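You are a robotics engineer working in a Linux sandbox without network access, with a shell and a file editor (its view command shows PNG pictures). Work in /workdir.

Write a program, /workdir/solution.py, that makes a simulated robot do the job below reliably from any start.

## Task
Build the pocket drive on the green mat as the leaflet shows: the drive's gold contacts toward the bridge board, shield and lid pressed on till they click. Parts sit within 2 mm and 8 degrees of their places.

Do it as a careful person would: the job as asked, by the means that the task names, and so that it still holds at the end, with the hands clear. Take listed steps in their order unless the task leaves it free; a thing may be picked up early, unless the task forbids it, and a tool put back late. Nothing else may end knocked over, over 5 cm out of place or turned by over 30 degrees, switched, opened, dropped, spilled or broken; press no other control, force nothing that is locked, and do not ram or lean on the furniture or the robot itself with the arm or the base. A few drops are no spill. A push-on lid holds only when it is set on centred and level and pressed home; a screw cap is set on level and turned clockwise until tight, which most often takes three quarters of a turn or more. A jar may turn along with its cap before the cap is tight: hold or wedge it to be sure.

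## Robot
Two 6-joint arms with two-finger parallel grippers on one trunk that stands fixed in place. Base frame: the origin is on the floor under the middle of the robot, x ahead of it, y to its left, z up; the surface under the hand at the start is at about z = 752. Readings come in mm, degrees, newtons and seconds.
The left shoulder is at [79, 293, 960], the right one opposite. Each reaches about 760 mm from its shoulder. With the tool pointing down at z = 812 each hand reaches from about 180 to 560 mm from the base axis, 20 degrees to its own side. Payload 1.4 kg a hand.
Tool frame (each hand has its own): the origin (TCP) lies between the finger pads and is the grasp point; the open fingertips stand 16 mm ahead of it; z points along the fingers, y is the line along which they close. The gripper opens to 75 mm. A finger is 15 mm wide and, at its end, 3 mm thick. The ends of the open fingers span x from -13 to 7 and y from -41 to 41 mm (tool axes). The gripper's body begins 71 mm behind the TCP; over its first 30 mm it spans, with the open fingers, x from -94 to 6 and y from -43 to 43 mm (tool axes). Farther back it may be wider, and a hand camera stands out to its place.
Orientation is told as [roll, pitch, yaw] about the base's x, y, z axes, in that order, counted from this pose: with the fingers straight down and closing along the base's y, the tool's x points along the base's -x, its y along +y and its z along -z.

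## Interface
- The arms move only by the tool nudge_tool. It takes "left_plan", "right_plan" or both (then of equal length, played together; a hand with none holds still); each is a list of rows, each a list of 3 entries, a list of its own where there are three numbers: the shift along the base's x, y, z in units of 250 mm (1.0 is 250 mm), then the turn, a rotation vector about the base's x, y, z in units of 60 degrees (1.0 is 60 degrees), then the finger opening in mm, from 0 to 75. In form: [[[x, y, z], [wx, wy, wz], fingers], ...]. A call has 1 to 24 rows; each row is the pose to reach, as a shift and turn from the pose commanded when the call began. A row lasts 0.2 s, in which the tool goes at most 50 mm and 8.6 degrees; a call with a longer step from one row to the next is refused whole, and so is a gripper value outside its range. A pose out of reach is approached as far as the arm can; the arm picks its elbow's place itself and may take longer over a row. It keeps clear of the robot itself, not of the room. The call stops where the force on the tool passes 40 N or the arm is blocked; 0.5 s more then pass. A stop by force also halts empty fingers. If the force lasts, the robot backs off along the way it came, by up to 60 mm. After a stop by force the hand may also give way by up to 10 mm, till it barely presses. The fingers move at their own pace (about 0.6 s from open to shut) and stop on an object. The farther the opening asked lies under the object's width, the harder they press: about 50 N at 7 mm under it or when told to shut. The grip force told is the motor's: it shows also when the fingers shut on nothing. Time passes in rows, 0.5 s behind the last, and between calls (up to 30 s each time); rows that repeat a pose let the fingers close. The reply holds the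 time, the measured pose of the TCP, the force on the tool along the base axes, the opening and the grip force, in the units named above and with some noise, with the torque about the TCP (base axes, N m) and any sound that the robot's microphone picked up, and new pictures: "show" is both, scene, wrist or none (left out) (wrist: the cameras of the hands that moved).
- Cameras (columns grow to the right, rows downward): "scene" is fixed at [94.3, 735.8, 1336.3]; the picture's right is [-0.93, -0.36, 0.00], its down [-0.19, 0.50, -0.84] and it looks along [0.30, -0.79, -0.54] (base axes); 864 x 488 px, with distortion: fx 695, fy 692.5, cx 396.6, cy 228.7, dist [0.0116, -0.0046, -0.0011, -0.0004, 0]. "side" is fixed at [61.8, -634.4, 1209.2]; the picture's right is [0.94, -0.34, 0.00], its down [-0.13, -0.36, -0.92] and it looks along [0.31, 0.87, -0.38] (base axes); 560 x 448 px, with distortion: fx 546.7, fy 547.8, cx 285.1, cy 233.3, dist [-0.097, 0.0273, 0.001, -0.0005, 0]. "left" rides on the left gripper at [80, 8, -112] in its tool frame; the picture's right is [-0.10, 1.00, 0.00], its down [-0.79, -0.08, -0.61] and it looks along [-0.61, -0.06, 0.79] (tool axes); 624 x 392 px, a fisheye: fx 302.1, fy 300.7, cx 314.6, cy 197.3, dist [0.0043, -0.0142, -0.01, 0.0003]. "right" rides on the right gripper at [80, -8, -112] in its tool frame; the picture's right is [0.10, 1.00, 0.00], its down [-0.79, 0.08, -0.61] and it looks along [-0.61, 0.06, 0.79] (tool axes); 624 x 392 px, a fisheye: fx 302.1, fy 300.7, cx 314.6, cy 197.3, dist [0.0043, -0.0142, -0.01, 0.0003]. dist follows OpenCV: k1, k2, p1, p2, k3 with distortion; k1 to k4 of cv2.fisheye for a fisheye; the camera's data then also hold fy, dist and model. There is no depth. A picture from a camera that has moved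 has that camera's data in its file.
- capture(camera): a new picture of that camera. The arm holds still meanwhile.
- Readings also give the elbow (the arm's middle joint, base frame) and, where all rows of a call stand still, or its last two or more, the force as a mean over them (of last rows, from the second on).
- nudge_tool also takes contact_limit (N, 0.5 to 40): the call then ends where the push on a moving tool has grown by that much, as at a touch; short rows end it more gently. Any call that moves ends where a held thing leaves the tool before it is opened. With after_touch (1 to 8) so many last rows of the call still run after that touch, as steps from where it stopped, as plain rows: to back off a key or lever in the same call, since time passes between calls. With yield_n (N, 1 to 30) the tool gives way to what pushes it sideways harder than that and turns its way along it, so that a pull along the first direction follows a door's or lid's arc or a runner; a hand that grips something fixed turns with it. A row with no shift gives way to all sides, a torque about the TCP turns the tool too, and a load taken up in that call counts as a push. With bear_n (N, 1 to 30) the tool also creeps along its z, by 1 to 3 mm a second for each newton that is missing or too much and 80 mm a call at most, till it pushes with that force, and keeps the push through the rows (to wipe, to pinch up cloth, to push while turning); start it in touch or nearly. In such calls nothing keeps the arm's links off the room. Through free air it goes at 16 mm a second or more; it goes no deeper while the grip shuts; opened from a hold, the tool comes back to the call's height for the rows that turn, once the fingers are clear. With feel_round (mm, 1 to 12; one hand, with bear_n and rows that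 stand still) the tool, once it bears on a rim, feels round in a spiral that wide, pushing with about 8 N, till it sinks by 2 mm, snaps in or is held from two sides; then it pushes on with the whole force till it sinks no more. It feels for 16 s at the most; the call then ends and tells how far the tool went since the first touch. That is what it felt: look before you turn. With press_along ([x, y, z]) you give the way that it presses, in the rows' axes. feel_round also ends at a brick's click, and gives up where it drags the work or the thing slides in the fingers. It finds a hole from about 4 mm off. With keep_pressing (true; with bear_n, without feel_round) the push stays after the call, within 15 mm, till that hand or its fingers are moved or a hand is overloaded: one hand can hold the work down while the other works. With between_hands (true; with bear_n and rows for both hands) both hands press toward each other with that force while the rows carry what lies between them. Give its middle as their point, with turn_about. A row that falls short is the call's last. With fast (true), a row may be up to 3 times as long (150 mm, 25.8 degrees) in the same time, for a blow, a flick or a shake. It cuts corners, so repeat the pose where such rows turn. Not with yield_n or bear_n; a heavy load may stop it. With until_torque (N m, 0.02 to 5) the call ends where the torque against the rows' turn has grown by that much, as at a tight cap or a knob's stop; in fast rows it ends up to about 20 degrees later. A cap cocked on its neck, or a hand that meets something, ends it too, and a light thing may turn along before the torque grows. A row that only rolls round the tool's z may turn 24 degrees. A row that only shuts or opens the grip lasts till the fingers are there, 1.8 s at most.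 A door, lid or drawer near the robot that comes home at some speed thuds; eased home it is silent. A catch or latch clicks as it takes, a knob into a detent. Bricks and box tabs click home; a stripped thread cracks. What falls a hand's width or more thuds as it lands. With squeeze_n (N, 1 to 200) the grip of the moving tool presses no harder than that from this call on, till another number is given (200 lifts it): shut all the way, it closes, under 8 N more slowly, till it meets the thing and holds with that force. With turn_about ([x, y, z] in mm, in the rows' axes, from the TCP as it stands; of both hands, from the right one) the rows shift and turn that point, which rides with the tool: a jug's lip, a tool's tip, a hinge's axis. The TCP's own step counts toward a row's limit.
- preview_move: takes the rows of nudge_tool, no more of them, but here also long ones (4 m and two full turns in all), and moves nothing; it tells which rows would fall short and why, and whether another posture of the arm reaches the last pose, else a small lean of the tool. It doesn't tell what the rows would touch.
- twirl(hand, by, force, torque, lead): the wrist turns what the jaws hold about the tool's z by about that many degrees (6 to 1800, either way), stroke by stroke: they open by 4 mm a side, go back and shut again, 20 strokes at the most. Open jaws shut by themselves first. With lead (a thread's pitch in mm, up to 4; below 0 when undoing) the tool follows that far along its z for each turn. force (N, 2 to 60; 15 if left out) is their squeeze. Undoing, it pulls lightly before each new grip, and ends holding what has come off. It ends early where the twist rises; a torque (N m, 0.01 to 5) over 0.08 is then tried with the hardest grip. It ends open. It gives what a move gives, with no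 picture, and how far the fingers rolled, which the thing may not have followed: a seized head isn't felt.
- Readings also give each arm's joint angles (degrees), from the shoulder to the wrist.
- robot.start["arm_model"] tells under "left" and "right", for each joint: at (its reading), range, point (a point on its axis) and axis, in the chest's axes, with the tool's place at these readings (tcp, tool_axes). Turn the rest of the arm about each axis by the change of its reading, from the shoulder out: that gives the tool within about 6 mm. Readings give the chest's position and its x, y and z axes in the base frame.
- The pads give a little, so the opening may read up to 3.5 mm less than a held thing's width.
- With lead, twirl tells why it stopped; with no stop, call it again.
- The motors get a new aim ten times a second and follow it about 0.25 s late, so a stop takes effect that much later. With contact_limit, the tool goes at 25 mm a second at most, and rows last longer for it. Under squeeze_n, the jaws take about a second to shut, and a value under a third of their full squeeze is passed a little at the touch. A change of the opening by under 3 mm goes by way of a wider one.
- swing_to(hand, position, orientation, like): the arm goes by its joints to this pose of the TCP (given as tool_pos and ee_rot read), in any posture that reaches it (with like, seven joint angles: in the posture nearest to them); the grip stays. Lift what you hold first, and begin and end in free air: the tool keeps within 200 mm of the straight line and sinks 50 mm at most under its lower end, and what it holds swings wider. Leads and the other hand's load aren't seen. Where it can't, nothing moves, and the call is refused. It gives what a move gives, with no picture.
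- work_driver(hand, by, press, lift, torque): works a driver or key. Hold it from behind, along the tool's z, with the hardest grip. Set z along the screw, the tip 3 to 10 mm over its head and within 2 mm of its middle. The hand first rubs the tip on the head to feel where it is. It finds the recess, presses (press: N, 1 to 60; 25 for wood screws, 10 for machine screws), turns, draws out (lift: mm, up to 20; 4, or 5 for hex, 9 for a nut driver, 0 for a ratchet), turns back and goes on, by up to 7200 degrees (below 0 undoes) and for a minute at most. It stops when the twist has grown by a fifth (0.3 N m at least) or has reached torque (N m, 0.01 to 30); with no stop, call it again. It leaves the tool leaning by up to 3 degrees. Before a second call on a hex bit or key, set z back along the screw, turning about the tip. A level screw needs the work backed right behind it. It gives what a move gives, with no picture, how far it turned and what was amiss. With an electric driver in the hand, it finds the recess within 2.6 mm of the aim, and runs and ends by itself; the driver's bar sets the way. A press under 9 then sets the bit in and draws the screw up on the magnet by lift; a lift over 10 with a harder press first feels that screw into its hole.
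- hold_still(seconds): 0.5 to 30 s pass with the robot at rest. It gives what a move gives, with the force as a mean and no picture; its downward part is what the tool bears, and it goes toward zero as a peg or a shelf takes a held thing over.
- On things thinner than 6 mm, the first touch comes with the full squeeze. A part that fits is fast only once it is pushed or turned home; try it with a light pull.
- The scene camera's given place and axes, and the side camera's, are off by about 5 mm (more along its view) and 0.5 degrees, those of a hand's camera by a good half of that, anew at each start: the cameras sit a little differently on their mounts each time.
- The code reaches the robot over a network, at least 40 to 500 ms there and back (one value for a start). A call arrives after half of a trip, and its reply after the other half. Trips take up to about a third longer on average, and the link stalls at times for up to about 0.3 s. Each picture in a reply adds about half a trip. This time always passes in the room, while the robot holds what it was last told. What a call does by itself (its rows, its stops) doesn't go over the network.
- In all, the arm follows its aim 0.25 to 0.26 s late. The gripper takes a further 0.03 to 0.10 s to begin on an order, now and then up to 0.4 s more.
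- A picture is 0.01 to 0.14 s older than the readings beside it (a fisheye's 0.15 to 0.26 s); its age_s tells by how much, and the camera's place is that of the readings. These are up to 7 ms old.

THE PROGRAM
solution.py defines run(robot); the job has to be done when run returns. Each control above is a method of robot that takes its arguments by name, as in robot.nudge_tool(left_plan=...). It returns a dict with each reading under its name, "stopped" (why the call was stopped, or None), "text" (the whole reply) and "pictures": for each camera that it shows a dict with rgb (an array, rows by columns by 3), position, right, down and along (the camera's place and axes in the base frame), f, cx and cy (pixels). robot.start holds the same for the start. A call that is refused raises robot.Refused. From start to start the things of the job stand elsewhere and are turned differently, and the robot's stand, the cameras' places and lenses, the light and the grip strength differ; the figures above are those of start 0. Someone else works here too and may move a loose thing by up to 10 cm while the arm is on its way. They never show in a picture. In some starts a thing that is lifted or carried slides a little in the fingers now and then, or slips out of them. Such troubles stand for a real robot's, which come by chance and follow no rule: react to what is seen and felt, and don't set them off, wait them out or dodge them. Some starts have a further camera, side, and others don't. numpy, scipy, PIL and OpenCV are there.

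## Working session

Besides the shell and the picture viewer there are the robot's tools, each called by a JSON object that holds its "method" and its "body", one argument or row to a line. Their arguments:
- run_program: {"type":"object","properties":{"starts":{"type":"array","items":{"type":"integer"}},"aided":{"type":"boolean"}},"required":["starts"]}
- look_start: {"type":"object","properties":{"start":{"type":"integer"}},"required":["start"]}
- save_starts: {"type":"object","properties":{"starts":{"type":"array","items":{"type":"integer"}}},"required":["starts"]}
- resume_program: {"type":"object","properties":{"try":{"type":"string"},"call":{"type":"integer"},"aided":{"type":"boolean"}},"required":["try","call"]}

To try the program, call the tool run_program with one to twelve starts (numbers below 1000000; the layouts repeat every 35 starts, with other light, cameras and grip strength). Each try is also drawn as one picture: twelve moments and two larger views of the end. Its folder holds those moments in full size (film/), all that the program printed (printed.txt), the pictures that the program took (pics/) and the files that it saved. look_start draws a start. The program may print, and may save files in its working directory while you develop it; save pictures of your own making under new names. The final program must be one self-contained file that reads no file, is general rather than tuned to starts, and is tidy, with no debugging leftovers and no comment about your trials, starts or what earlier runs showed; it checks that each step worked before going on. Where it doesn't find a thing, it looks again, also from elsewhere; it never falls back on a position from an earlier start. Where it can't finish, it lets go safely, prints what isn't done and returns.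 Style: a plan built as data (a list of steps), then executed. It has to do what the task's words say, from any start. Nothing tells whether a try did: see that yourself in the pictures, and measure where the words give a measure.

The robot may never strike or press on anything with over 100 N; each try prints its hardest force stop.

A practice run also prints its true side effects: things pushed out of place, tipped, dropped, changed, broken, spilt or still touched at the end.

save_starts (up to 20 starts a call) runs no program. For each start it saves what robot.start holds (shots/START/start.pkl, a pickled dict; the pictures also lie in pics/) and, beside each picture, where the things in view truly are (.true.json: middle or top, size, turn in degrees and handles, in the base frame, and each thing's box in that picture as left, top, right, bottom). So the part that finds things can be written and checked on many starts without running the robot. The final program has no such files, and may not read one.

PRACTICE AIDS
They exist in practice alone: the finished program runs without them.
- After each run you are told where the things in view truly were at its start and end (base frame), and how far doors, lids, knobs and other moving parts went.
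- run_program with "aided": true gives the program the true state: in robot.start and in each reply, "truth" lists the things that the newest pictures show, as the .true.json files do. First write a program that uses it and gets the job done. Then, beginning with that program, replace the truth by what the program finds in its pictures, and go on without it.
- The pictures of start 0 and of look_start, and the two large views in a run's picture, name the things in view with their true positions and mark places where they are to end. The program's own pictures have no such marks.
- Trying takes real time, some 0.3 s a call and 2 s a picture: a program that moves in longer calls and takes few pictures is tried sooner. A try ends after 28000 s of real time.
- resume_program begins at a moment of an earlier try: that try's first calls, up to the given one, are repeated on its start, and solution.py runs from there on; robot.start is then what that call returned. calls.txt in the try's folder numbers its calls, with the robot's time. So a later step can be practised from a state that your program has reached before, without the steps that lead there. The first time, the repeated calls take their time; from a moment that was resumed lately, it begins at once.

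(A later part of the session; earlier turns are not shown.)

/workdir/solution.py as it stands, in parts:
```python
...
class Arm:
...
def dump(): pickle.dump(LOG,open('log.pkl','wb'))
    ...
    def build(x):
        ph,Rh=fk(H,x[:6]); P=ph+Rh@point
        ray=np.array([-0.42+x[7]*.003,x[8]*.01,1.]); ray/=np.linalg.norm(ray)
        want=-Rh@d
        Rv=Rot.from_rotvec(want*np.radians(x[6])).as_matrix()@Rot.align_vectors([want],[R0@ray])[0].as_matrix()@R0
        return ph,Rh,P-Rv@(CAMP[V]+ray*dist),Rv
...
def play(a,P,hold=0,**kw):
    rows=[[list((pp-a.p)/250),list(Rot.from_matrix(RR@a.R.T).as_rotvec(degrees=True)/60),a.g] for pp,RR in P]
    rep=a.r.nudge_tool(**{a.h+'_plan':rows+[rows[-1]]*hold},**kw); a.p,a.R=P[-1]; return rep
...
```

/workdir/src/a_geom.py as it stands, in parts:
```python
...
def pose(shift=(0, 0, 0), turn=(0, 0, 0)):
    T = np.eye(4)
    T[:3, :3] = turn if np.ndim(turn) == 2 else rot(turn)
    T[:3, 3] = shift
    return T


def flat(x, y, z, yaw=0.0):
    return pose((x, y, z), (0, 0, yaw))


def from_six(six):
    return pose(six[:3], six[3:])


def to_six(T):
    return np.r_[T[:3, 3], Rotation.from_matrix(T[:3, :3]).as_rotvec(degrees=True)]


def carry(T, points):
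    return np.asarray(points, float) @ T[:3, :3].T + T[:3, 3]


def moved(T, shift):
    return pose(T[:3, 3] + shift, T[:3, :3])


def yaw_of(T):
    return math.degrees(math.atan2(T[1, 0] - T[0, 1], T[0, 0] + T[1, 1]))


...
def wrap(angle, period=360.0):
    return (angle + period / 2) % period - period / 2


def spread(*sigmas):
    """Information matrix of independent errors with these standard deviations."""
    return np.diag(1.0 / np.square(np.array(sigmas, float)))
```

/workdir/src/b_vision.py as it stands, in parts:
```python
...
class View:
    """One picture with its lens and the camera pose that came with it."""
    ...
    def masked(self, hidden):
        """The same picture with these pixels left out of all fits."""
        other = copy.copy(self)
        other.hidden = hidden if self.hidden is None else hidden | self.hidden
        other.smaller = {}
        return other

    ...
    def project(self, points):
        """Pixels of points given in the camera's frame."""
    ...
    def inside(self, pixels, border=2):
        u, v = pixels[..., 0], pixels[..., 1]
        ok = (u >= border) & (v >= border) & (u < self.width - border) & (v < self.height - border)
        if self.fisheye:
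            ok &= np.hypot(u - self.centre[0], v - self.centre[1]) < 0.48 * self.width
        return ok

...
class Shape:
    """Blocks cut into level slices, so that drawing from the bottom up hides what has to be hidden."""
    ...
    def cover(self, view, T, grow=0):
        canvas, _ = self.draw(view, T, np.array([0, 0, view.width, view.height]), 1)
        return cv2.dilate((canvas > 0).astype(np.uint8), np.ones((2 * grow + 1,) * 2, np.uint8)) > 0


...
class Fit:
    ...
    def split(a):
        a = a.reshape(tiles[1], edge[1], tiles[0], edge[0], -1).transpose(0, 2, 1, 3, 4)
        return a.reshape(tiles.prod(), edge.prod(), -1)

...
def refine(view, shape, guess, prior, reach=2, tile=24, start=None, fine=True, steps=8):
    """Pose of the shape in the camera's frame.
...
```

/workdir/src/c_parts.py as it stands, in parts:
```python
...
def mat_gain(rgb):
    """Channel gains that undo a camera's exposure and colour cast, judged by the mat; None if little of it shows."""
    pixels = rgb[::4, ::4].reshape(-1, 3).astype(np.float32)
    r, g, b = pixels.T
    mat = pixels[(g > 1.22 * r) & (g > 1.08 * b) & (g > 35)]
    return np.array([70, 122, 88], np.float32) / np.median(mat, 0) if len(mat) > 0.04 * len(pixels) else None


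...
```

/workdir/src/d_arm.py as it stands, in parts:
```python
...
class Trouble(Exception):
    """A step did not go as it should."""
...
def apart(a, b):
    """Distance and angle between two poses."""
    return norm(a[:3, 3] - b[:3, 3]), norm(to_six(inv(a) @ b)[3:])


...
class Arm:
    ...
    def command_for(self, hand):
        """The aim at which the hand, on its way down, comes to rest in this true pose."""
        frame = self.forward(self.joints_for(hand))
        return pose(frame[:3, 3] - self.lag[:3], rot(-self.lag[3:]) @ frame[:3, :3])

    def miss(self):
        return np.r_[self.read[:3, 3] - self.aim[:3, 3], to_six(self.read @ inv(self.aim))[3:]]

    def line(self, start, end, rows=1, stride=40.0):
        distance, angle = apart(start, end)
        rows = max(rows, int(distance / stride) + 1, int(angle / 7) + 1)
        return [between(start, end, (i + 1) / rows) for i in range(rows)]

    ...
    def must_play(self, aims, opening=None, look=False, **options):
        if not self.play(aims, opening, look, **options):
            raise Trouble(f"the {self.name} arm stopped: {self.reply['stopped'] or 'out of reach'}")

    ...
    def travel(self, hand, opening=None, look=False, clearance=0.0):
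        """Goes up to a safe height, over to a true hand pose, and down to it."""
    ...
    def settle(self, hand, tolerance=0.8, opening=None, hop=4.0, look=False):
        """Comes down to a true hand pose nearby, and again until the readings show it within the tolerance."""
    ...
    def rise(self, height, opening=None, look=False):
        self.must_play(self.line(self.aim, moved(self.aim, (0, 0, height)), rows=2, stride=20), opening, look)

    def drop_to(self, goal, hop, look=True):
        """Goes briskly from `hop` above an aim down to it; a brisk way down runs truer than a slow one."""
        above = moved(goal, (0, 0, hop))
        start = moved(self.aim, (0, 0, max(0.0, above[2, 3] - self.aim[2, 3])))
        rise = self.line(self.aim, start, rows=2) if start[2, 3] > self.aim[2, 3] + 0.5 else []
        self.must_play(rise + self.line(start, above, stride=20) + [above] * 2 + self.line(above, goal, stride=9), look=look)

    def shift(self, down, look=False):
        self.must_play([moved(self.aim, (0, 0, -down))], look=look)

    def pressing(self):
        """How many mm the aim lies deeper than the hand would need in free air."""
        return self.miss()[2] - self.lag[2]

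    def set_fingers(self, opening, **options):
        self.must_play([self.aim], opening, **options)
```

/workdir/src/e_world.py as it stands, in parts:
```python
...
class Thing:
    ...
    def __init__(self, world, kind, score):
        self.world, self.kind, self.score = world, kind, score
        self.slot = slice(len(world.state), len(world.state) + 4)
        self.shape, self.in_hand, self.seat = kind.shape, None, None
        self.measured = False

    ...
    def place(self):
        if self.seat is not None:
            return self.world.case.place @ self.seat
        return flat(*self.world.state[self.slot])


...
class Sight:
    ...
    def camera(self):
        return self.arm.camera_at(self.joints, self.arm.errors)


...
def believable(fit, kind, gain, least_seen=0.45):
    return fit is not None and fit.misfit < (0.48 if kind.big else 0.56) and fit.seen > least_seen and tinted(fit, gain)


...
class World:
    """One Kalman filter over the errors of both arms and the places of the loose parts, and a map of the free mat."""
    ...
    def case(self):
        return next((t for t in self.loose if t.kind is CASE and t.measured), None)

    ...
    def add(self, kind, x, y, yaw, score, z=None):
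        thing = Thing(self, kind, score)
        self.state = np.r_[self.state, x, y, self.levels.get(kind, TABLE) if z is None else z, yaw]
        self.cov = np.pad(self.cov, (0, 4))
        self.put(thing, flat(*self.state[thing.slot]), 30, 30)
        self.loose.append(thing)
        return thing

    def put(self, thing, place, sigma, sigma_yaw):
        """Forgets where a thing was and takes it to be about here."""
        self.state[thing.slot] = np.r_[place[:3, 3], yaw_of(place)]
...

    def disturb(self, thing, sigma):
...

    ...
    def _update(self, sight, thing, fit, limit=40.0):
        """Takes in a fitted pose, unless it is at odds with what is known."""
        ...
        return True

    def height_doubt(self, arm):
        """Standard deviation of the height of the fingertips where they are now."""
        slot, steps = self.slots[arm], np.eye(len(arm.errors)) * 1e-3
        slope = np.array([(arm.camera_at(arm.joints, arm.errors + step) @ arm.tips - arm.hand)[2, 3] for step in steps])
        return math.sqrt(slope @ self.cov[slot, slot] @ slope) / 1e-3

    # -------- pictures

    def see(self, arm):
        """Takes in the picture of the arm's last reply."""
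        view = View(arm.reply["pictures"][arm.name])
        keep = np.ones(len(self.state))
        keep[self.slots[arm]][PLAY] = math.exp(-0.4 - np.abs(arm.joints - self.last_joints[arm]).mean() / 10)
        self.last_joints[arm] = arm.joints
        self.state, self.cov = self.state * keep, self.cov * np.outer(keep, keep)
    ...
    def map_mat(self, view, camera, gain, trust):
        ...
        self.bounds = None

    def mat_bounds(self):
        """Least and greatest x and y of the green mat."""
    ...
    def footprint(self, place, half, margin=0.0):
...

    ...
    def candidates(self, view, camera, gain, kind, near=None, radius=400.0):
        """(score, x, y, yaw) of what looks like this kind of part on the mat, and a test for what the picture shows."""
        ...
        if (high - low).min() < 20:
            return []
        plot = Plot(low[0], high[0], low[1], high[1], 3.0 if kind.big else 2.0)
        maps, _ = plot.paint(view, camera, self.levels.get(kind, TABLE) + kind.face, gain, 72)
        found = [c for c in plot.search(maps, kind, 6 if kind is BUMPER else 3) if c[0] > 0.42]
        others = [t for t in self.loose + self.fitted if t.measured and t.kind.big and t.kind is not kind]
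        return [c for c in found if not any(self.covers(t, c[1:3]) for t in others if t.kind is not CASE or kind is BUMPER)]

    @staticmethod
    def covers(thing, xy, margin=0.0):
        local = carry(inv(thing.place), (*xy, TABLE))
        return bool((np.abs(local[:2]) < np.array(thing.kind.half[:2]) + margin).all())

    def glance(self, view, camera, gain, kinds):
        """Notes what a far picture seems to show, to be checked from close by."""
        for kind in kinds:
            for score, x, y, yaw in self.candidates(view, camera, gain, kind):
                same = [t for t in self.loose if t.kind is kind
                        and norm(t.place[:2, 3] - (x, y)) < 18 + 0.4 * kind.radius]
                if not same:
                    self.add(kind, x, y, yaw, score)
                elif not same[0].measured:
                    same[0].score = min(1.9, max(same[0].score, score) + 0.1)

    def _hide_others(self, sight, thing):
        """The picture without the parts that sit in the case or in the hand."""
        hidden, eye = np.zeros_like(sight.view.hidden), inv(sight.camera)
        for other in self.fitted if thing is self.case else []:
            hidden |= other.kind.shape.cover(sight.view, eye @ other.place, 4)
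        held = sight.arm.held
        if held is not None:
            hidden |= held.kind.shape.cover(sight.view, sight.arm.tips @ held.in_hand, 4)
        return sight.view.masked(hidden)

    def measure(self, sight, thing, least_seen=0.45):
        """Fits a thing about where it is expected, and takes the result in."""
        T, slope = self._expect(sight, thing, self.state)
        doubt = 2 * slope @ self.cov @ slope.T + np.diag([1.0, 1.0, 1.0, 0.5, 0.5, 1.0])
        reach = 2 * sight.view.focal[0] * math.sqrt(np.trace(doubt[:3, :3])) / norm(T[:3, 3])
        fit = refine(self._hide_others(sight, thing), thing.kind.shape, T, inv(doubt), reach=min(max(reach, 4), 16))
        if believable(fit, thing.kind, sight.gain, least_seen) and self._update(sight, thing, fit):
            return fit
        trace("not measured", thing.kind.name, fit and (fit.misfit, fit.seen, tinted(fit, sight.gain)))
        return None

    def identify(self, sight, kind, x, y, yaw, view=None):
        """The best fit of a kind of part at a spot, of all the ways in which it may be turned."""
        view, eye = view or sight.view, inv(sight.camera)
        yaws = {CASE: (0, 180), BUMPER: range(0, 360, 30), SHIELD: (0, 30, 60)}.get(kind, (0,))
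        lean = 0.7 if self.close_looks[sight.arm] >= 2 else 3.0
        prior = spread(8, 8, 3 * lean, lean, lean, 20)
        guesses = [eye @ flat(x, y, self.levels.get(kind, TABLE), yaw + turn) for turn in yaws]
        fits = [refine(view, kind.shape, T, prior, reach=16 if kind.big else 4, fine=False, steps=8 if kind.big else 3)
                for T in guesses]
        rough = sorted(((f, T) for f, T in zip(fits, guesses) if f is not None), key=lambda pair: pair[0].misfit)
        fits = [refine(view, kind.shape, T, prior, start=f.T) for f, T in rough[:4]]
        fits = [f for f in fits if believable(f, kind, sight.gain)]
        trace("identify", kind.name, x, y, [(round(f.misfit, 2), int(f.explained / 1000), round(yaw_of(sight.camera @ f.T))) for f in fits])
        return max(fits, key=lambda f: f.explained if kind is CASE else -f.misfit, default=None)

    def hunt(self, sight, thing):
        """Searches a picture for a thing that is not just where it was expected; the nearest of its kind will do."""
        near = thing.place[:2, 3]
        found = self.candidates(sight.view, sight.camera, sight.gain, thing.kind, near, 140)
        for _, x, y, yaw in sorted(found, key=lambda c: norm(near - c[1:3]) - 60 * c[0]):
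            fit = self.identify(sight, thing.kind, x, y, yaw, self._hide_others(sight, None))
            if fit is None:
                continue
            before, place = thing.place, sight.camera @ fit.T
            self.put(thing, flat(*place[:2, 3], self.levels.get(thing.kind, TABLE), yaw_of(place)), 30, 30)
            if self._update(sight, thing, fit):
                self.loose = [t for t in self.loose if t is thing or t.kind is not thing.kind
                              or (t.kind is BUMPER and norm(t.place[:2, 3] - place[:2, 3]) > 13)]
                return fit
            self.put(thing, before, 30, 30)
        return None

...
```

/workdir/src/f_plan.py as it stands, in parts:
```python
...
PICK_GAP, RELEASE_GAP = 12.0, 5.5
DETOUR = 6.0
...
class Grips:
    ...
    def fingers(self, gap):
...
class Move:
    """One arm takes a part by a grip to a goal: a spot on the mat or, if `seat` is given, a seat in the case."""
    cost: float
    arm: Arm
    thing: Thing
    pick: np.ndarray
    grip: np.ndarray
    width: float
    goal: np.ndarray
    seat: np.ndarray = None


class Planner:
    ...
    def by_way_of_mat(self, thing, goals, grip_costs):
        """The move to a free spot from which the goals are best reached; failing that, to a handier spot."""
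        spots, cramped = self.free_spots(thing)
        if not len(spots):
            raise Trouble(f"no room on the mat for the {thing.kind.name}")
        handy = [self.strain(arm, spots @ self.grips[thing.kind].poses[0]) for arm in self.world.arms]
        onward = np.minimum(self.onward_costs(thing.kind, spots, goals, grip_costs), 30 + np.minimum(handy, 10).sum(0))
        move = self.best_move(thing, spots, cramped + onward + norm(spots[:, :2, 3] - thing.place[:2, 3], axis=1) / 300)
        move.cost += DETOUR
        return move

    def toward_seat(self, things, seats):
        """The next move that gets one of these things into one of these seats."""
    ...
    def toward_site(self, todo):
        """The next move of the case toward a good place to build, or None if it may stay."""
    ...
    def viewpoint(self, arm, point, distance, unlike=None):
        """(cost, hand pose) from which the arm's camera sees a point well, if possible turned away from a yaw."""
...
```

```bash
cd /workdir && python - <<'E'
p='src/e_world.py'; s=open(p).read()
s=s.replace('''        self.shape, self.in_hand, self.seat = kind.shape, None, None
''','''        self.shape, self.holder, self.in_hand, self.seat = kind.shape, None, None, None
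''')
s=s.replace('''        return flat(*self.world.state[self.slot])
''','''        if self.holder is not None:
            return self.holder.hand @ self.in_hand
        return flat(*self.world.state[self.slot])
''')
i=s.index('    def _hide_others'); j=s.index('    def measure(self')
s=s[:i]+'''    @staticmethod
    def _without_held(sight):
        held = sight.arm.held
        return sight.view.masked(held.shape.cover(sight.view, sight.arm.tips @ held.in_hand, 3)) if held else sight.view

    def in_view(self, sight, thing):
        """The share of a thing that the picture should show."""
        local = carry(inv(sight.camera) @ thing.place, thing.kind.shape.points)
        pixels = sight.view.project(local)
        pixels = pixels[sight.view.inside(pixels, 6) & (local[:, 2] > 0)].astype(int)
        return (~self._without_held(sight).hidden[pixels[:, 1], pixels[:, 0]]).sum() / len(local)

'''+s[j:]
s=s.replace("refine(self._hide_others(sight, thing), thing.kind.shape, T, inv(doubt), reach=min(max(reach, 4), 16))",
            "refine(self._without_held(sight), thing.shape, T, inv(doubt), reach=min(max(reach, 4), 16))\n        trace_fit(sight, thing.shape, fit, T, 'measure ' + thing.kind.name)")
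s=s.replace('''    def identify(self, sight, kind, x, y, yaw, view=None):''','''    def identify(self, sight, thing, x, y, yaw):''')
s=s.replace('''        view, eye = view or sight.view, inv(sight.camera)
''','''        view, eye, kind = self._without_held(sight), inv(sight.camera), thing.kind
''')
s=s.replace("refine(view, kind.shape, T, prior, reach=16 if kind.big else 4","refine(view, thing.shape, T, prior, reach=16 if kind.big else 4")
s=s.replace("refine(view, kind.shape, T, prior, start=f.T)","refine(view, thing.shape, T, prior, start=f.T)")
i=s.index('    def hunt(self')
s=s[:i]+'''    def hunt(self, sight, thing, radius=140.0):
        """Searches a picture for a thing that is not just where it was expected; the nearest of its kind will do."""
        near = thing.place[:2, 3]
        found = self.candidates(self._without_held(sight), sight.camera, sight.gain, thing.kind, near, radius)
        twins = [t for t in self.loose if t is not thing and t.kind is thing.kind and t.measured]
        for _, x, y, yaw in sorted(found, key=lambda c: norm(near - c[1:3]) - 60 * c[0]):
            if any(norm(t.place[:2, 3] - (x, y)) < 12 for t in twins):
                continue
            fit = self.identify(sight, thing, x, y, yaw)
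            if fit is None:
                continue
            trace_fit(sight, thing.shape, fit, fit.T, 'hunt ' + thing.kind.name)
            before, place = thing.place, sight.camera @ fit.T
            self.put(thing, flat(*place[:2, 3], self.levels.get(thing.kind, TABLE), yaw_of(place)), 30, 30)
            if self._update(sight, thing, fit):
                self.loose = [t for t in self.loose if t is thing or t.kind is not thing.kind
                              or (t.kind is BUMPER and norm(t.place[:2, 3] - place[:2, 3]) > 11)]
                return fit
            self.put(thing, before, 30, 30)
        return None

    def spot(self, sight, thing, least_seen=0.45):
        return (thing.measured and self.measure(sight, thing, least_seen)) or self.hunt(sight, thing)

    # -------- parts in the hand and in the case

    def take(self, arm, thing, in_hand):
        if thing.place[2, 3] < TABLE + 5:
            self.green[self.footprint(thing.place, thing.kind.half, 10)] = 1.0
        arm.held, thing.holder, thing.in_hand = thing, arm, in_hand

    def release(self, arm):
        thing = arm.held
        place = thing.place
        arm.held, thing.holder, self.levels[thing.kind] = None, None, TABLE
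        self.put(thing, flat(*place[:2, 3], TABLE, yaw_of(place)), 3, 4)

    def measure_held(self, sight):
        """Fits the part in the fingers. A small part keeps its height there, which one picture cannot tell."""
        arm, thing = sight.arm, sight.arm.held
        prior = spread(3, 3, 1.0, 3, 3, 4) if thing.kind.big else spread(3, 3, 0.02, 1.5, 1.5, 4)
        guess = arm.tips @ thing.in_hand
        fit = refine(sight.view, thing.shape, guess, prior, reach=8 if thing.kind.big else 4)
        trace_fit(sight, thing.shape, fit, guess, 'held ' + thing.kind.name)
        if not believable(fit, thing.kind, sight.gain, 0.15):
            return None
        return inv(arm.tips) @ fit.T

    def measure_fitted(self, sight, kind, seat):
        """Where in the case a part sits that should be in this seat."""
        eye = inv(sight.camera) @ self.case.place
        fit = refine(sight.view, kind.shape, eye @ seat, spread(2, 2, 0.02, 0.3, 0.3, 5), reach=4)
        trace_fit(sight, kind.shape, fit, eye @ seat, 'fitted ' + kind.name)
        return inv(eye) @ fit.T if believable(fit, kind, sight.gain) else None

    def fit_in(self, thing, seat):
        if thing in self.loose:
            self.loose.remove(thing)
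            self.fitted.append(thing)
        thing.seat = flat(*seat[:3, 3], yaw_of(seat))
        self.case.shape = Shape(CASE.shape.blocks + [b.at(t.seat) for t in self.fitted for b in t.kind.shape.blocks])
'''
open(p,'w').write(s)
E
cat > src/a_trace.py <<'E'


TRACE = {"clock": 0.0, "calls": 0, "fits": 0, "truth": []}


def trace(*items):
    def short(item):
        if isinstance(item, np.ndarray):
            return np.array2string(item, precision=2, suppress_small=True, max_line_width=200)
        if isinstance(item, (list, tuple)):
            return "(" + " ".join(map(short, item)) + ")"
        return f"{item:.2f}" if isinstance(item, (float, np.floating)) else str(item)
    with open("trace.txt", "a") as f:
        f.write(f"{TRACE['calls']} " + " ".join(map(short, items)) + "\n")


def trace_call(arm, aim, reply):
    TRACE["calls"] += 1
    if reply.get("truth"):
        TRACE["truth"] = reply["truth"]
    odd = [line for line in reply["text"].split("\n") if not line.startswith(("left", "right", "clock", "chest")) or "reach" in line]
    trace("  .", arm.name[0], reply["clock"], np.r_[arm.hand[:3, 3], yaw_of(arm.hand)].round(1),
          "miss", (arm.read[:3, 3] - aim[:3, 3]).round(1), "F", arm.force, "w", arm.width, reply[arm.name + "_grip_force"],
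          reply["stopped"] or "", *odd)


def trace_truth(*words):
    for t in TRACE["truth"]:
        if any(w in t["name"] for w in words):
            trace("    truth", t["name"], t["centre"], t["yaw"], t["tilt"], t["foot_top_z"])


def trace_fit(sight, shape, fit, guess, tag):
    import pickle
    TRACE["fits"] += 1
    if fit is not None and not tag.startswith(("measure", "hunt")):
        trace(tag, to_six(inv(guess) @ fit.T), fit.misfit, fit.seen)
    with open("fits.pkl", "ab") as f:
        pickle.dump(dict(call=TRACE["calls"], tag=tag, arm=sight.arm.name, blocks=[tuple(vars(b).values()) for b in shape.blocks], guess=guess,
                         T=None if fit is None else fit.T, misfit=fit and fit.misfit, tips=sight.arm.tips, width=sight.arm.width,
                         gain=sight.gain, camera=sight.camera, in_hand=sight.arm.held and sight.arm.held.in_hand,
                         held=sight.arm.held and sight.arm.held.kind.name), f)
E
cat > src/g_job.py <<'E'


# ---------------------------------------------------------------- handling

SQUEEZE = 30.0
OVERSHOOT = 2.5
HOVER = 22.0
HIGH = 110.0
TOUCH_SPOT = (-11.0, 0.0, FLOOR)


class Builder:
    def __init__(self, robot):
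        self.robot, self.world = robot, World(robot)
        self.planner = Planner(self.world)
        self.parked = set()

    # -------- moving and looking

    def park(self, arm):
        if arm in self.parked:
            return
        if arm.hand[2, 3] < TABLE + HIGH:
            arm.rise(12.0)
        goal = flat(300, 380 * arm.side, TABLE + 197)
        inward = arm.base[:2] - arm.aim[:2, 3]
        inward *= max(0.0, 1 - 400 / norm(inward))
        lifted = moved(arm.aim, (*inward, max(0.0, TABLE + HIGH - arm.aim[2, 3])))
        arm.play(arm.line(arm.aim, lifted) + arm.arc(lifted, goal))
        self.parked.add(arm)

    def visit(self, arm, hand, opening=None, clearance=0.0):
        """Brings a hand to a true pose, with the other one out of the way, and looks from there."""
        self.park(self.world.arms[arm.side > 0])
        if arm in self.parked:
            clearance = max(clearance, 60.0)
        self.parked.discard(arm)
        self.world.active = arm
        arm.travel(hand, opening, look=True, clearance=clearance)
        return self.world.see(arm)

    def look_at(self, point, distance=190.0, arms=None, turned=False):
        options = []
        for arm in arms or self.world.arms:
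            margin = 50.0 * (self.world.close_looks[arm] < 2)
            unlike = yaw_of(arm.hand) if turned else None
            options.append((*self.planner.viewpoint(arm, np.array(point), distance + margin, unlike), arm))
        cost, hand, arm = min(options, key=lambda option: option[0])
        if not np.isfinite(cost):
            return None
        return self.visit(arm, hand, 75.0, clearance=25.0 * (self.world.close_looks[arm] < 2))

    def take_in(self, sight, wanted=None):
        """Checks all that should show well in a picture, and notes what else it seems to show."""
        world = self.world
        for thing in sorted(world.loose, key=lambda t: (not t.measured, not t.kind.big, -t.score)):
            if thing not in world.loose or not (thing.kind.big or world.close_looks[sight.arm]):
                continue
            near = norm(thing.place[:3, 3] - sight.camera[:3, 3]) < (320 if thing.kind.big else 250)
            if thing is not wanted and not (near and world.in_view(sight, thing) > 0.9):
                continue
            if thing.measured:
                if (thing.kind.big or thing is wanted) and not world.spot(sight, thing):
                    thing.measured, thing.score = False, 1.0
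            elif self.missing(thing.kind) and not world.hunt(sight, thing, 60.0 + 80.0 * (thing is wanted)):
                thing.score -= 0.5 + 1.0 * (thing is wanted)
        world.loose = [t for t in world.loose if t.score > 0.3]
        world.glance(sight.view, sight.camera, sight.gain, [kind for kind in COUNTS if self.missing(kind)])
        board = next((t for t in world.loose if t.kind is BOARD and t.measured and t.place[2, 3] > ON_REST - 3), None)
        if board is not None and not world.fixtures:
            world.fixtures.append((board.place @ TRAY[0], TRAY[1]))

    def known(self, kind):
        return [t for t in self.world.loose if t.kind is kind and t.measured]

    def missing(self, kind):
        return max(0, COUNTS[kind] - len(self.known(kind)) - sum(t.kind is kind for t in self.world.fitted))

    def sweep_points(self):
        low, high = self.world.mat_bounds()
        shares = [(0.3, 0.8), (0.72, 0.8), (0.72, 0.5), (0.3, 0.5), (0.3, 0.2), (0.72, 0.2)]
        return [(*(low + share * (high - low)), TABLE) for share in np.array(shares)]

    def find(self, kind, count):
        """Looks, first where something like it was seen and then all over the mat, till so many are measured."""
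        sweep = [(point, distance) for distance in (270.0, 210.0) for point in self.sweep_points()]
        for _ in range(30):
            if len(self.known(kind)) >= count:
                return self.known(kind)
            hint = max((t for t in self.world.loose if t.kind is kind and not t.measured), key=lambda t: t.score, default=None)
            if hint is not None:
                sight = self.look_at(hint.place[:3, 3])
                if sight is None:
                    self.world.loose.remove(hint)
            elif sweep:
                sight = self.look_at(*sweep.pop(0), turned=True)
            else:
                break
            if sight is not None:
                self.calibrate(sight.arm, sight)
                self.take_in(sight, hint)
        raise Trouble(f"no {kind.name} was found")

    def calibrate(self, arm, sight=None):
        """Looks at large parts from several sides till the arm's errors are known."""
        world = self.world
        for attempt in range(8):
            if world.close_looks[arm] >= 4:
                return
            if sight is not None and world.close_looks[arm] == 0:
                self.take_in(sight)
            large = sorted((t for t in world.loose if t.kind.big),
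                           key=lambda t: norm(t.place[:3, 3] - arm.base) - 100 * t.score)
            if large:
                thing = large[attempt // 2 % len(large)]
                view = self.look_at(thing.place[:3, 3], arms=[arm], turned=attempt > 0)
            else:
                thing, view = None, self.look_at(self.sweep_points()[attempt % 6], 270.0, arms=[arm])
            if view is not None:
                self.take_in(view, thing)
        if world.close_looks[arm] < 2:
            raise Trouble(f"the {arm.name} arm could not take its bearings")

    # -------- taking up and putting down

    def pick(self, move):
        """Takes a part up. Tells False, with nothing in the hand, if it is not where the move was planned for."""
        world, arm, thing = self.world, move.arm, move.thing
        if world.close_looks[arm] < 4:
            self.calibrate(arm)
            return False
        planned, opening = thing.place, min(75.0, move.width + PICK_GAP)
        above = planned @ move.pick @ flat(0, 0, HOVER)
        sight = self.visit(arm, above, 75.0)
        if not world.spot(sight, thing, 0.3):
            thing.measured, thing.score = False, 1.0
            return False
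        distance, angle = norm(thing.place[:3, 3] - planned[:3, 3]), abs(wrap(yaw_of(inv(planned) @ thing.place)))
        trace("pick", thing.kind.name, to_six(thing.place), "moved", distance, angle, "doubt", world.height_doubt(arm))
        trace_truth(thing.kind.name.split()[-1])
        if distance > 8 or angle > 10:
            return False
        arm.set_fingers(opening)
        arm.settle(thing.place @ move.pick, hop=6.0)
        off = to_six(inv(move.pick) @ inv(thing.place) @ arm.hand)
        arm.set_fingers(0.0, squeeze_n=SQUEEZE)
        trace("gripped", off, arm.width)
        if not -4.0 < arm.width - move.width < 2.0:
            arm.set_fingers(opening)
            arm.rise(HOVER)
            world.disturb(thing, 5.0)
            raise Trouble(f"the fingers did not close on the {thing.kind.name} as they should")
        world.take(arm, thing, inv(move.pick @ from_six(off * (1, 0, 1, 0, 1, 0))))
        arm.rise(14.0, look=True)
        self.check_held(world.see(arm))
        return True

    def check_held(self, sight):
        thing = sight.arm.held
        in_hand = self.world.measure_held(sight)
        if in_hand is None:
            raise Trouble(f"the {thing.kind.name} does not sit in the fingers as it should")
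        thing.in_hand = in_hand

    def let_go(self, arm, width):
        arm.shift(-max(0.0, arm.pressing()))
        arm.set_fingers(min(75.0, width + RELEASE_GAP))
        self.world.release(arm)
        arm.rise(13.0)

    def set_down(self, move):
        arm, thing = move.arm, move.thing
        hand = move.goal @ move.grip
        self.check_held(self.visit(arm, moved(hand, (0, 0, HOVER))))
        lowest = min(carry(hand @ thing.in_hand, thing.kind.shape.points)[:, 2].min(), hand[2, 3])
        arm.drop_to(arm.command_for(moved(hand, (0, 0, TABLE - lowest - 1.5))), hop=10.0, look=False)
        self.let_go(arm, move.width + 4.0)

    # -------- fitting

    def locate_case(self, sight):
        world = self.world
        world.disturb(world.case, 0.3)
        if not world.spot(sight, world.case, 0.12):
            raise Trouble("the case is not where it was")

    def in_case(self, thing):
        return inv(self.world.case.place) @ thing.place

    def land(self, arm, where, down, hop):
        """Brings the held part down on a pose in the case, aiming `down` deeper, and gives where it came to rest."""
        thing = arm.held
        arm.drop_to(arm.command_for(self.world.case.place @ moved(where, (0, 0, -down)) @ inv(thing.in_hand)), hop)
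        arm.lag[:2] += 0.7 * (arm.miss()[:2] - arm.lag[:2])
        sight = self.world.see(arm)
        self.locate_case(sight)
        return sight

    def touch_down(self, arm, seat):
        """Rests a small part on the floor of the case, to learn how high it sits in the fingers."""
        thing, spot = arm.held, pose(TOUCH_SPOT, seat[:3, :3])
        sight = self.land(arm, spot, OVERSHOOT, 10.0)
        if arm.pressing() < 0.8:
            sight = self.land(arm, spot, OVERSHOOT + 2.5, 10.0)
        rest = self.in_case(thing)
        trace("touch", to_six(inv(spot) @ rest), "pressing", arm.pressing())
        thing.in_hand = thing.in_hand @ flat(0, 0, FLOOR - rest[2, 3])
        self.check_held(sight)

    def insert(self, move):
        world, arm, thing, seat, kind = self.world, move.arm, move.thing, move.seat, move.thing.kind
        entry = ENTRY[kind]
        first = moved(seat, (0, 0, entry + 8.0)) if kind.big else pose(np.add(TOUCH_SPOT, (0, 0, 16.0)), seat[:3, :3])
        if kind is LID:
            first = first @ move.grip @ flat(22, 0, 0) @ inv(move.grip)
        sight = self.visit(arm, world.case.place @ first @ inv(thing.in_hand))
        self.check_held(sight)
        self.locate_case(sight)
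        if not kind.big:
            self.touch_down(arm, seat)
            arm.rise(16.0)
        target = moved(seat, 0.3 * np.sign(seat[:3, 3]) * (1, 1, 0)) if kind is BUMPER else seat
        for attempt in range(8):
            down = min(OVERSHOOT, 4.0 - entry)
            hop = entry + down + 4.0
            if attempt == 0:
                above = arm.command_for(world.case.place @ moved(target, (0, 0, 14.0)) @ inv(thing.in_hand))
                arm.must_play(arm.line(arm.aim, above, stride=20))
            sight = self.land(arm, target, down, hop)
            seen = world.measure_held(sight)
            if kind.big and seen is not None:
                thing.in_hand = seen
            off = to_six(inv(seat) @ self.in_case(thing))
            trace("landed", kind.name, attempt, off, "pressing", arm.pressing())
            if entry > 3 and off[2] < entry - 1.5:
                arm.shift(OVERSHOOT - down, look=True)
                sight = world.see(arm)
                self.locate_case(sight)
                seen = world.measure_held(sight)
                if kind.big and seen is not None:
                    thing.in_hand = seen
                off = to_six(inv(seat) @ self.in_case(thing))
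                trace("deeper", off, "pressing", arm.pressing())
            trace_truth(kind.name.split()[-1], "lower")
            if off[2] < 1.0:
                break
        else:
            raise Trouble(f"the {kind.name} does not go into its place")
        clicks = arm.clicks
        if kind in (SHIELD, LID):
            for _ in range(4):
                if arm.clicks > clicks:
                    break
                arm.shift(2.0)
        self.let_go(arm, move.width)
        world.fit_in(thing, seat)
        arm.must_play([moved(arm.aim, (0, 0, 8.0))] * 3, 75.0, look=True)
        sight = world.see(arm)
        self.locate_case(sight)
        found = world.measure_fitted(sight, kind, seat)
        trace_truth(kind.name.split()[-1], "lower")
        if found is not None:
            trace("result", kind.name, to_six(inv(seat) @ found))
            world.fit_in(thing, found)

    # -------- the steps of the plan

    def survey(self):
        world, pictures = self.world, self.robot.start["pictures"]
        views = [View(pictures[name]) for name in ("scene", "side") if name in pictures]
        views = [(view, view.told, mat_gain(view.rgb)) for view in views]
        views += [(sight.view, sight.camera, sight.gain) for sight in map(world.see, world.arms)]
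        views = [(view, camera, gain) for view, camera, gain in views if gain is not None]
        for view in views:
            world.map_mat(*view, 1.0)
        for view in views:
            world.glance(*view, COUNTS)
        for kind, count in COUNTS.items():
            self.find(kind, count)
        for t in world.loose:
            trace("found", t.kind.name, t.measured, world.state[t.slot])

    def place_case(self):
        todo = [(kind, [seat]) for kind in SEATS for seat in SEATS[kind] if kind is not SHIELD] + [(SHIELD, SEATS[SHIELD])]
        for _ in range(8):
            self.find(CASE, 1)
            move = self.planner.toward_site(todo)
            if move is None:
                return
            trace("move", move.arm.name, "case", to_six(move.pick), to_six(move.goal), move.cost)
            if self.pick(move):
                self.set_down(move)
                self.take_in(self.look_at(move.goal[:3, 3]), move.thing)
                if move.final:
                    return
        raise Trouble("the case could not be brought within reach")

    def fit(self, kind):
        for _ in range(10):
            self.find(CASE, 1)
            taken = [t.seat for t in self.world.fitted if t.kind is kind]
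            seats = [seat for seat in SEATS[kind] if all(apart(seat, other)[0] > 5 for other in taken)]
            move = self.planner.toward_seat(self.find(kind, 1), seats)
            trace("move", move.arm.name, kind.name, to_six(move.pick), to_six(move.goal), move.cost, move.seat is not None)
            if not self.pick(move):
                continue
            if move.seat is None:
                self.set_down(move)
            else:
                return self.insert(move)
        raise Trouble(f"the {kind.name} could not be brought to the case")

    def finish(self):
        for arm in self.world.arms:
            self.park(arm)


PLAN = [("find the parts", Builder.survey),
        ("put the case within reach", Builder.place_case),
        ("bridge board onto its pins", Builder.fit, BOARD),
        ("shield over the chip", Builder.fit, SHIELD),
        *[("bumper into a pocket", Builder.fit, BUMPER)] * 4,
        ("drive between the bumpers", Builder.fit, DRIVE),
        ("lid on", Builder.fit, LID),
        ("hands clear", Builder.finish)]


def run(robot):
    builder = Builder(robot)
    for name, action, *arguments in PLAN:
        trace("=====", name)
        try:
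            action(builder, *arguments)
        except Trouble as trouble:
            print(f"not done: {name}: {trouble}")
            return
E
python - <<'E'
p='/workdir/src/f_plan.py'; s=open(p).read()
s=s.replace('''    seat: np.ndarray = None
''','''    seat: np.ndarray = None
    final: bool = True
''')
s=s.replace('''        move.cost += DETOUR
''','''        move.cost, move.final = move.cost + DETOUR, False
''')
open(p,'w').write(s)
E
cat > build.sh <<'E'
#!/bin/sh
cd /workdir && cat src/[a-z]_*.py > solution.py && python -c "import ast;ast.parse(open('solution.py').read())" && wc -l solution.py
E
chmod +x build.sh; ./build.sh
```

```text
1735 solution.py
```

{"method": "run_program", "body": {
  "starts": [0,2],
  "aided": true
}}

```text
start 0: the program ran to its end; ended at 25 s after 6 calls; force stops 0; side effects: none; picture: runs/012_start0/film.png
truly, at the start (base frame, mm): lower case half middle [381.0, -3.0, 758.0], turned -84.0 degrees; blue corner bumper middle [455.0, 75.0, 758.0], turned 170.0 degrees; blue corner bumper middle [414.0, 108.0, 758.0], turned 45.0 degrees; blue corner bumper middle [375.0, 150.0, 758.0], turned -99.0 degrees; blue corner bumper middle [292.0, -11.0, 758.0], turned -88.0 degrees; green bridge board middle [270.0, 246.0, 770.0], turned -91.0 degrees; small bare drive middle [340.0, 245.0, 770.0], turned -91.0 degrees; brass chip shield middle [220.0, 248.0, 769.0], turned -91.0 degrees; ribbed case lid middle [472.0, -73.0, 758.0], turned -83.0 degrees; parts board middle [290.0, 247.0, 761.0], turned -91.0 degrees; donor board middle [265.0, -235.0, 770.0], turned -90.0 degrees; board rest middle [265.0, -235.0, 759.0], turned -90.0 degrees; burnt board middle [450.0, -230.0, 756.0], turned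 -90.0 degrees; head stack middle [275.0, 423.0, 773.0], turned -90.0 degrees; brass thumb screw middle [240.0, -380.0, 773.0], turned -90.0 degrees; screw rest middle [240.0, -380.0, 759.0], turned -90.0 degrees
truly, at the end (base frame, mm): lower case half middle [381.0, -3.0, 758.0], turned -84.0 degrees; blue corner bumper middle [455.0, 75.0, 758.0], turned 170.0 degrees; blue corner bumper middle [414.0, 108.0, 758.0], turned 45.0 degrees; blue corner bumper middle [375.0, 150.0, 758.0], turned -99.0 degrees; blue corner bumper middle [292.0, -11.0, 758.0], turned -88.0 degrees; green bridge board middle [270.0, 246.0, 770.0], turned -91.0 degrees; small bare drive middle [340.0, 245.0, 770.0], turned -91.0 degrees; brass chip shield middle [220.0, 248.0, 769.0], turned -91.0 degrees; ribbed case lid middle [472.0, -73.0, 758.0], turned -83.0 degrees; head stack middle [275.0, 423.0, 773.0], turned -90.0 degrees; board rest middle [265.0, -235.0, 759.0], turned -90.0 degrees; donor board middle [265.0, -235.0, 770.0], turned -90.0 degrees; blue magnet yoke middle [275.0, 486.0, 769.0], turned -90.0 degrees; parts board middle [275.0, 470.0, 764.0], turned -90.0 degrees; silver magnet yoke middle [275.0, 528.0, 771.0], turned -90.0 degrees; parts board middle [290.0, 247.0, 761.0], turned -91.0 degrees
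not done: find the parts: the right arm stopped: out of reach

start 2: the program ran to its end; ended at 171 s after 65 calls; force stops 1, the hardest at 40 N; side effects: pd shell is still touched; picture: runs/012_start2/film.png
truly, at the start (base frame, mm): lower case half middle [325.0, -59.0, 758.0], turned -136.0 degrees; blue corner bumper middle [313.0, 45.0, 758.0], turned -105.0 degrees; blue corner bumper middle [447.0, -88.0, 758.0], turned -163.0 degrees; blue corner bumper middle [510.0, -70.0, 758.0], turned 24.0 degrees; blue corner bumper middle [228.0, 50.0, 758.0], turned 174.0 degrees; green bridge board middle [331.0, 169.0, 770.0], turned -79.0 degrees; small bare drive middle [400.0, 183.0, 770.0], turned -79.0 degrees; brass chip shield middle [282.0, 160.0, 769.0], turned -79.0 degrees; ribbed case lid middle [462.0, 23.0, 758.0], turned -101.0 degrees; parts board middle [350.0, 173.0, 761.0], turned -79.0 degrees; donor board middle [265.0, -285.0, 770.0], turned -90.0 degrees; board rest middle [265.0, -285.0, 759.0], turned -90.0 degrees; head stack middle [275.0, 373.0, 773.0], turned -90.0 degrees; burnt board middle [450.0, -280.0, 756.0], turned -90.0 degrees; parts board middle [275.0, 420.0, 764.0], turned -90.0 degrees; blue magnet yoke middle [275.0, 436.0, 769.0], turned -90.0 degrees
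truly, at the end (base frame, mm): lower case half middle [332.0, -70.0, 758.0], turned -134.0 degrees; blue corner bumper middle [325.0, -89.0, 761.0], turned -135.0 degrees; blue corner bumper middle [447.0, -88.0, 758.0], turned -163.0 degrees; blue corner bumper middle [510.0, -70.0, 758.0], turned 24.0 degrees; blue corner bumper middle [228.0, 50.0, 758.0], turned 174.0 degrees; green bridge board middle [302.0, -101.0, 761.0], turned -134.0 degrees; small bare drive middle [400.0, 183.0, 770.0], turned -79.0 degrees; brass chip shield middle [308.0, -106.0, 763.0], turned -134.0 degrees; ribbed case lid middle [462.0, 23.0, 758.0], turned -101.0 degrees; board rest middle [265.0, -285.0, 759.0], turned -90.0 degrees; donor board middle [265.0, -285.0, 770.0], turned -90.0 degrees; brass thumb screw middle [240.0, -430.0, 773.0], turned -90.0 degrees; burnt board middle [450.0, -280.0, 756.0], turned -90.0 degrees; screw rest middle [240.0, -430.0, 759.0], turned -90.0 degrees; parts board middle [350.0, 173.0, 761.0], turned -79.0 degrees; scrap tray middle [290.0, -627.0, 763.0], turned -90.0 degrees
not done: bumper into a pocket: the left arm stopped: stopped in row 2 (left hand): the force on the tool passed its limit at 40 N (the readings are from after the stop); the commanded pose is now the measured one
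```

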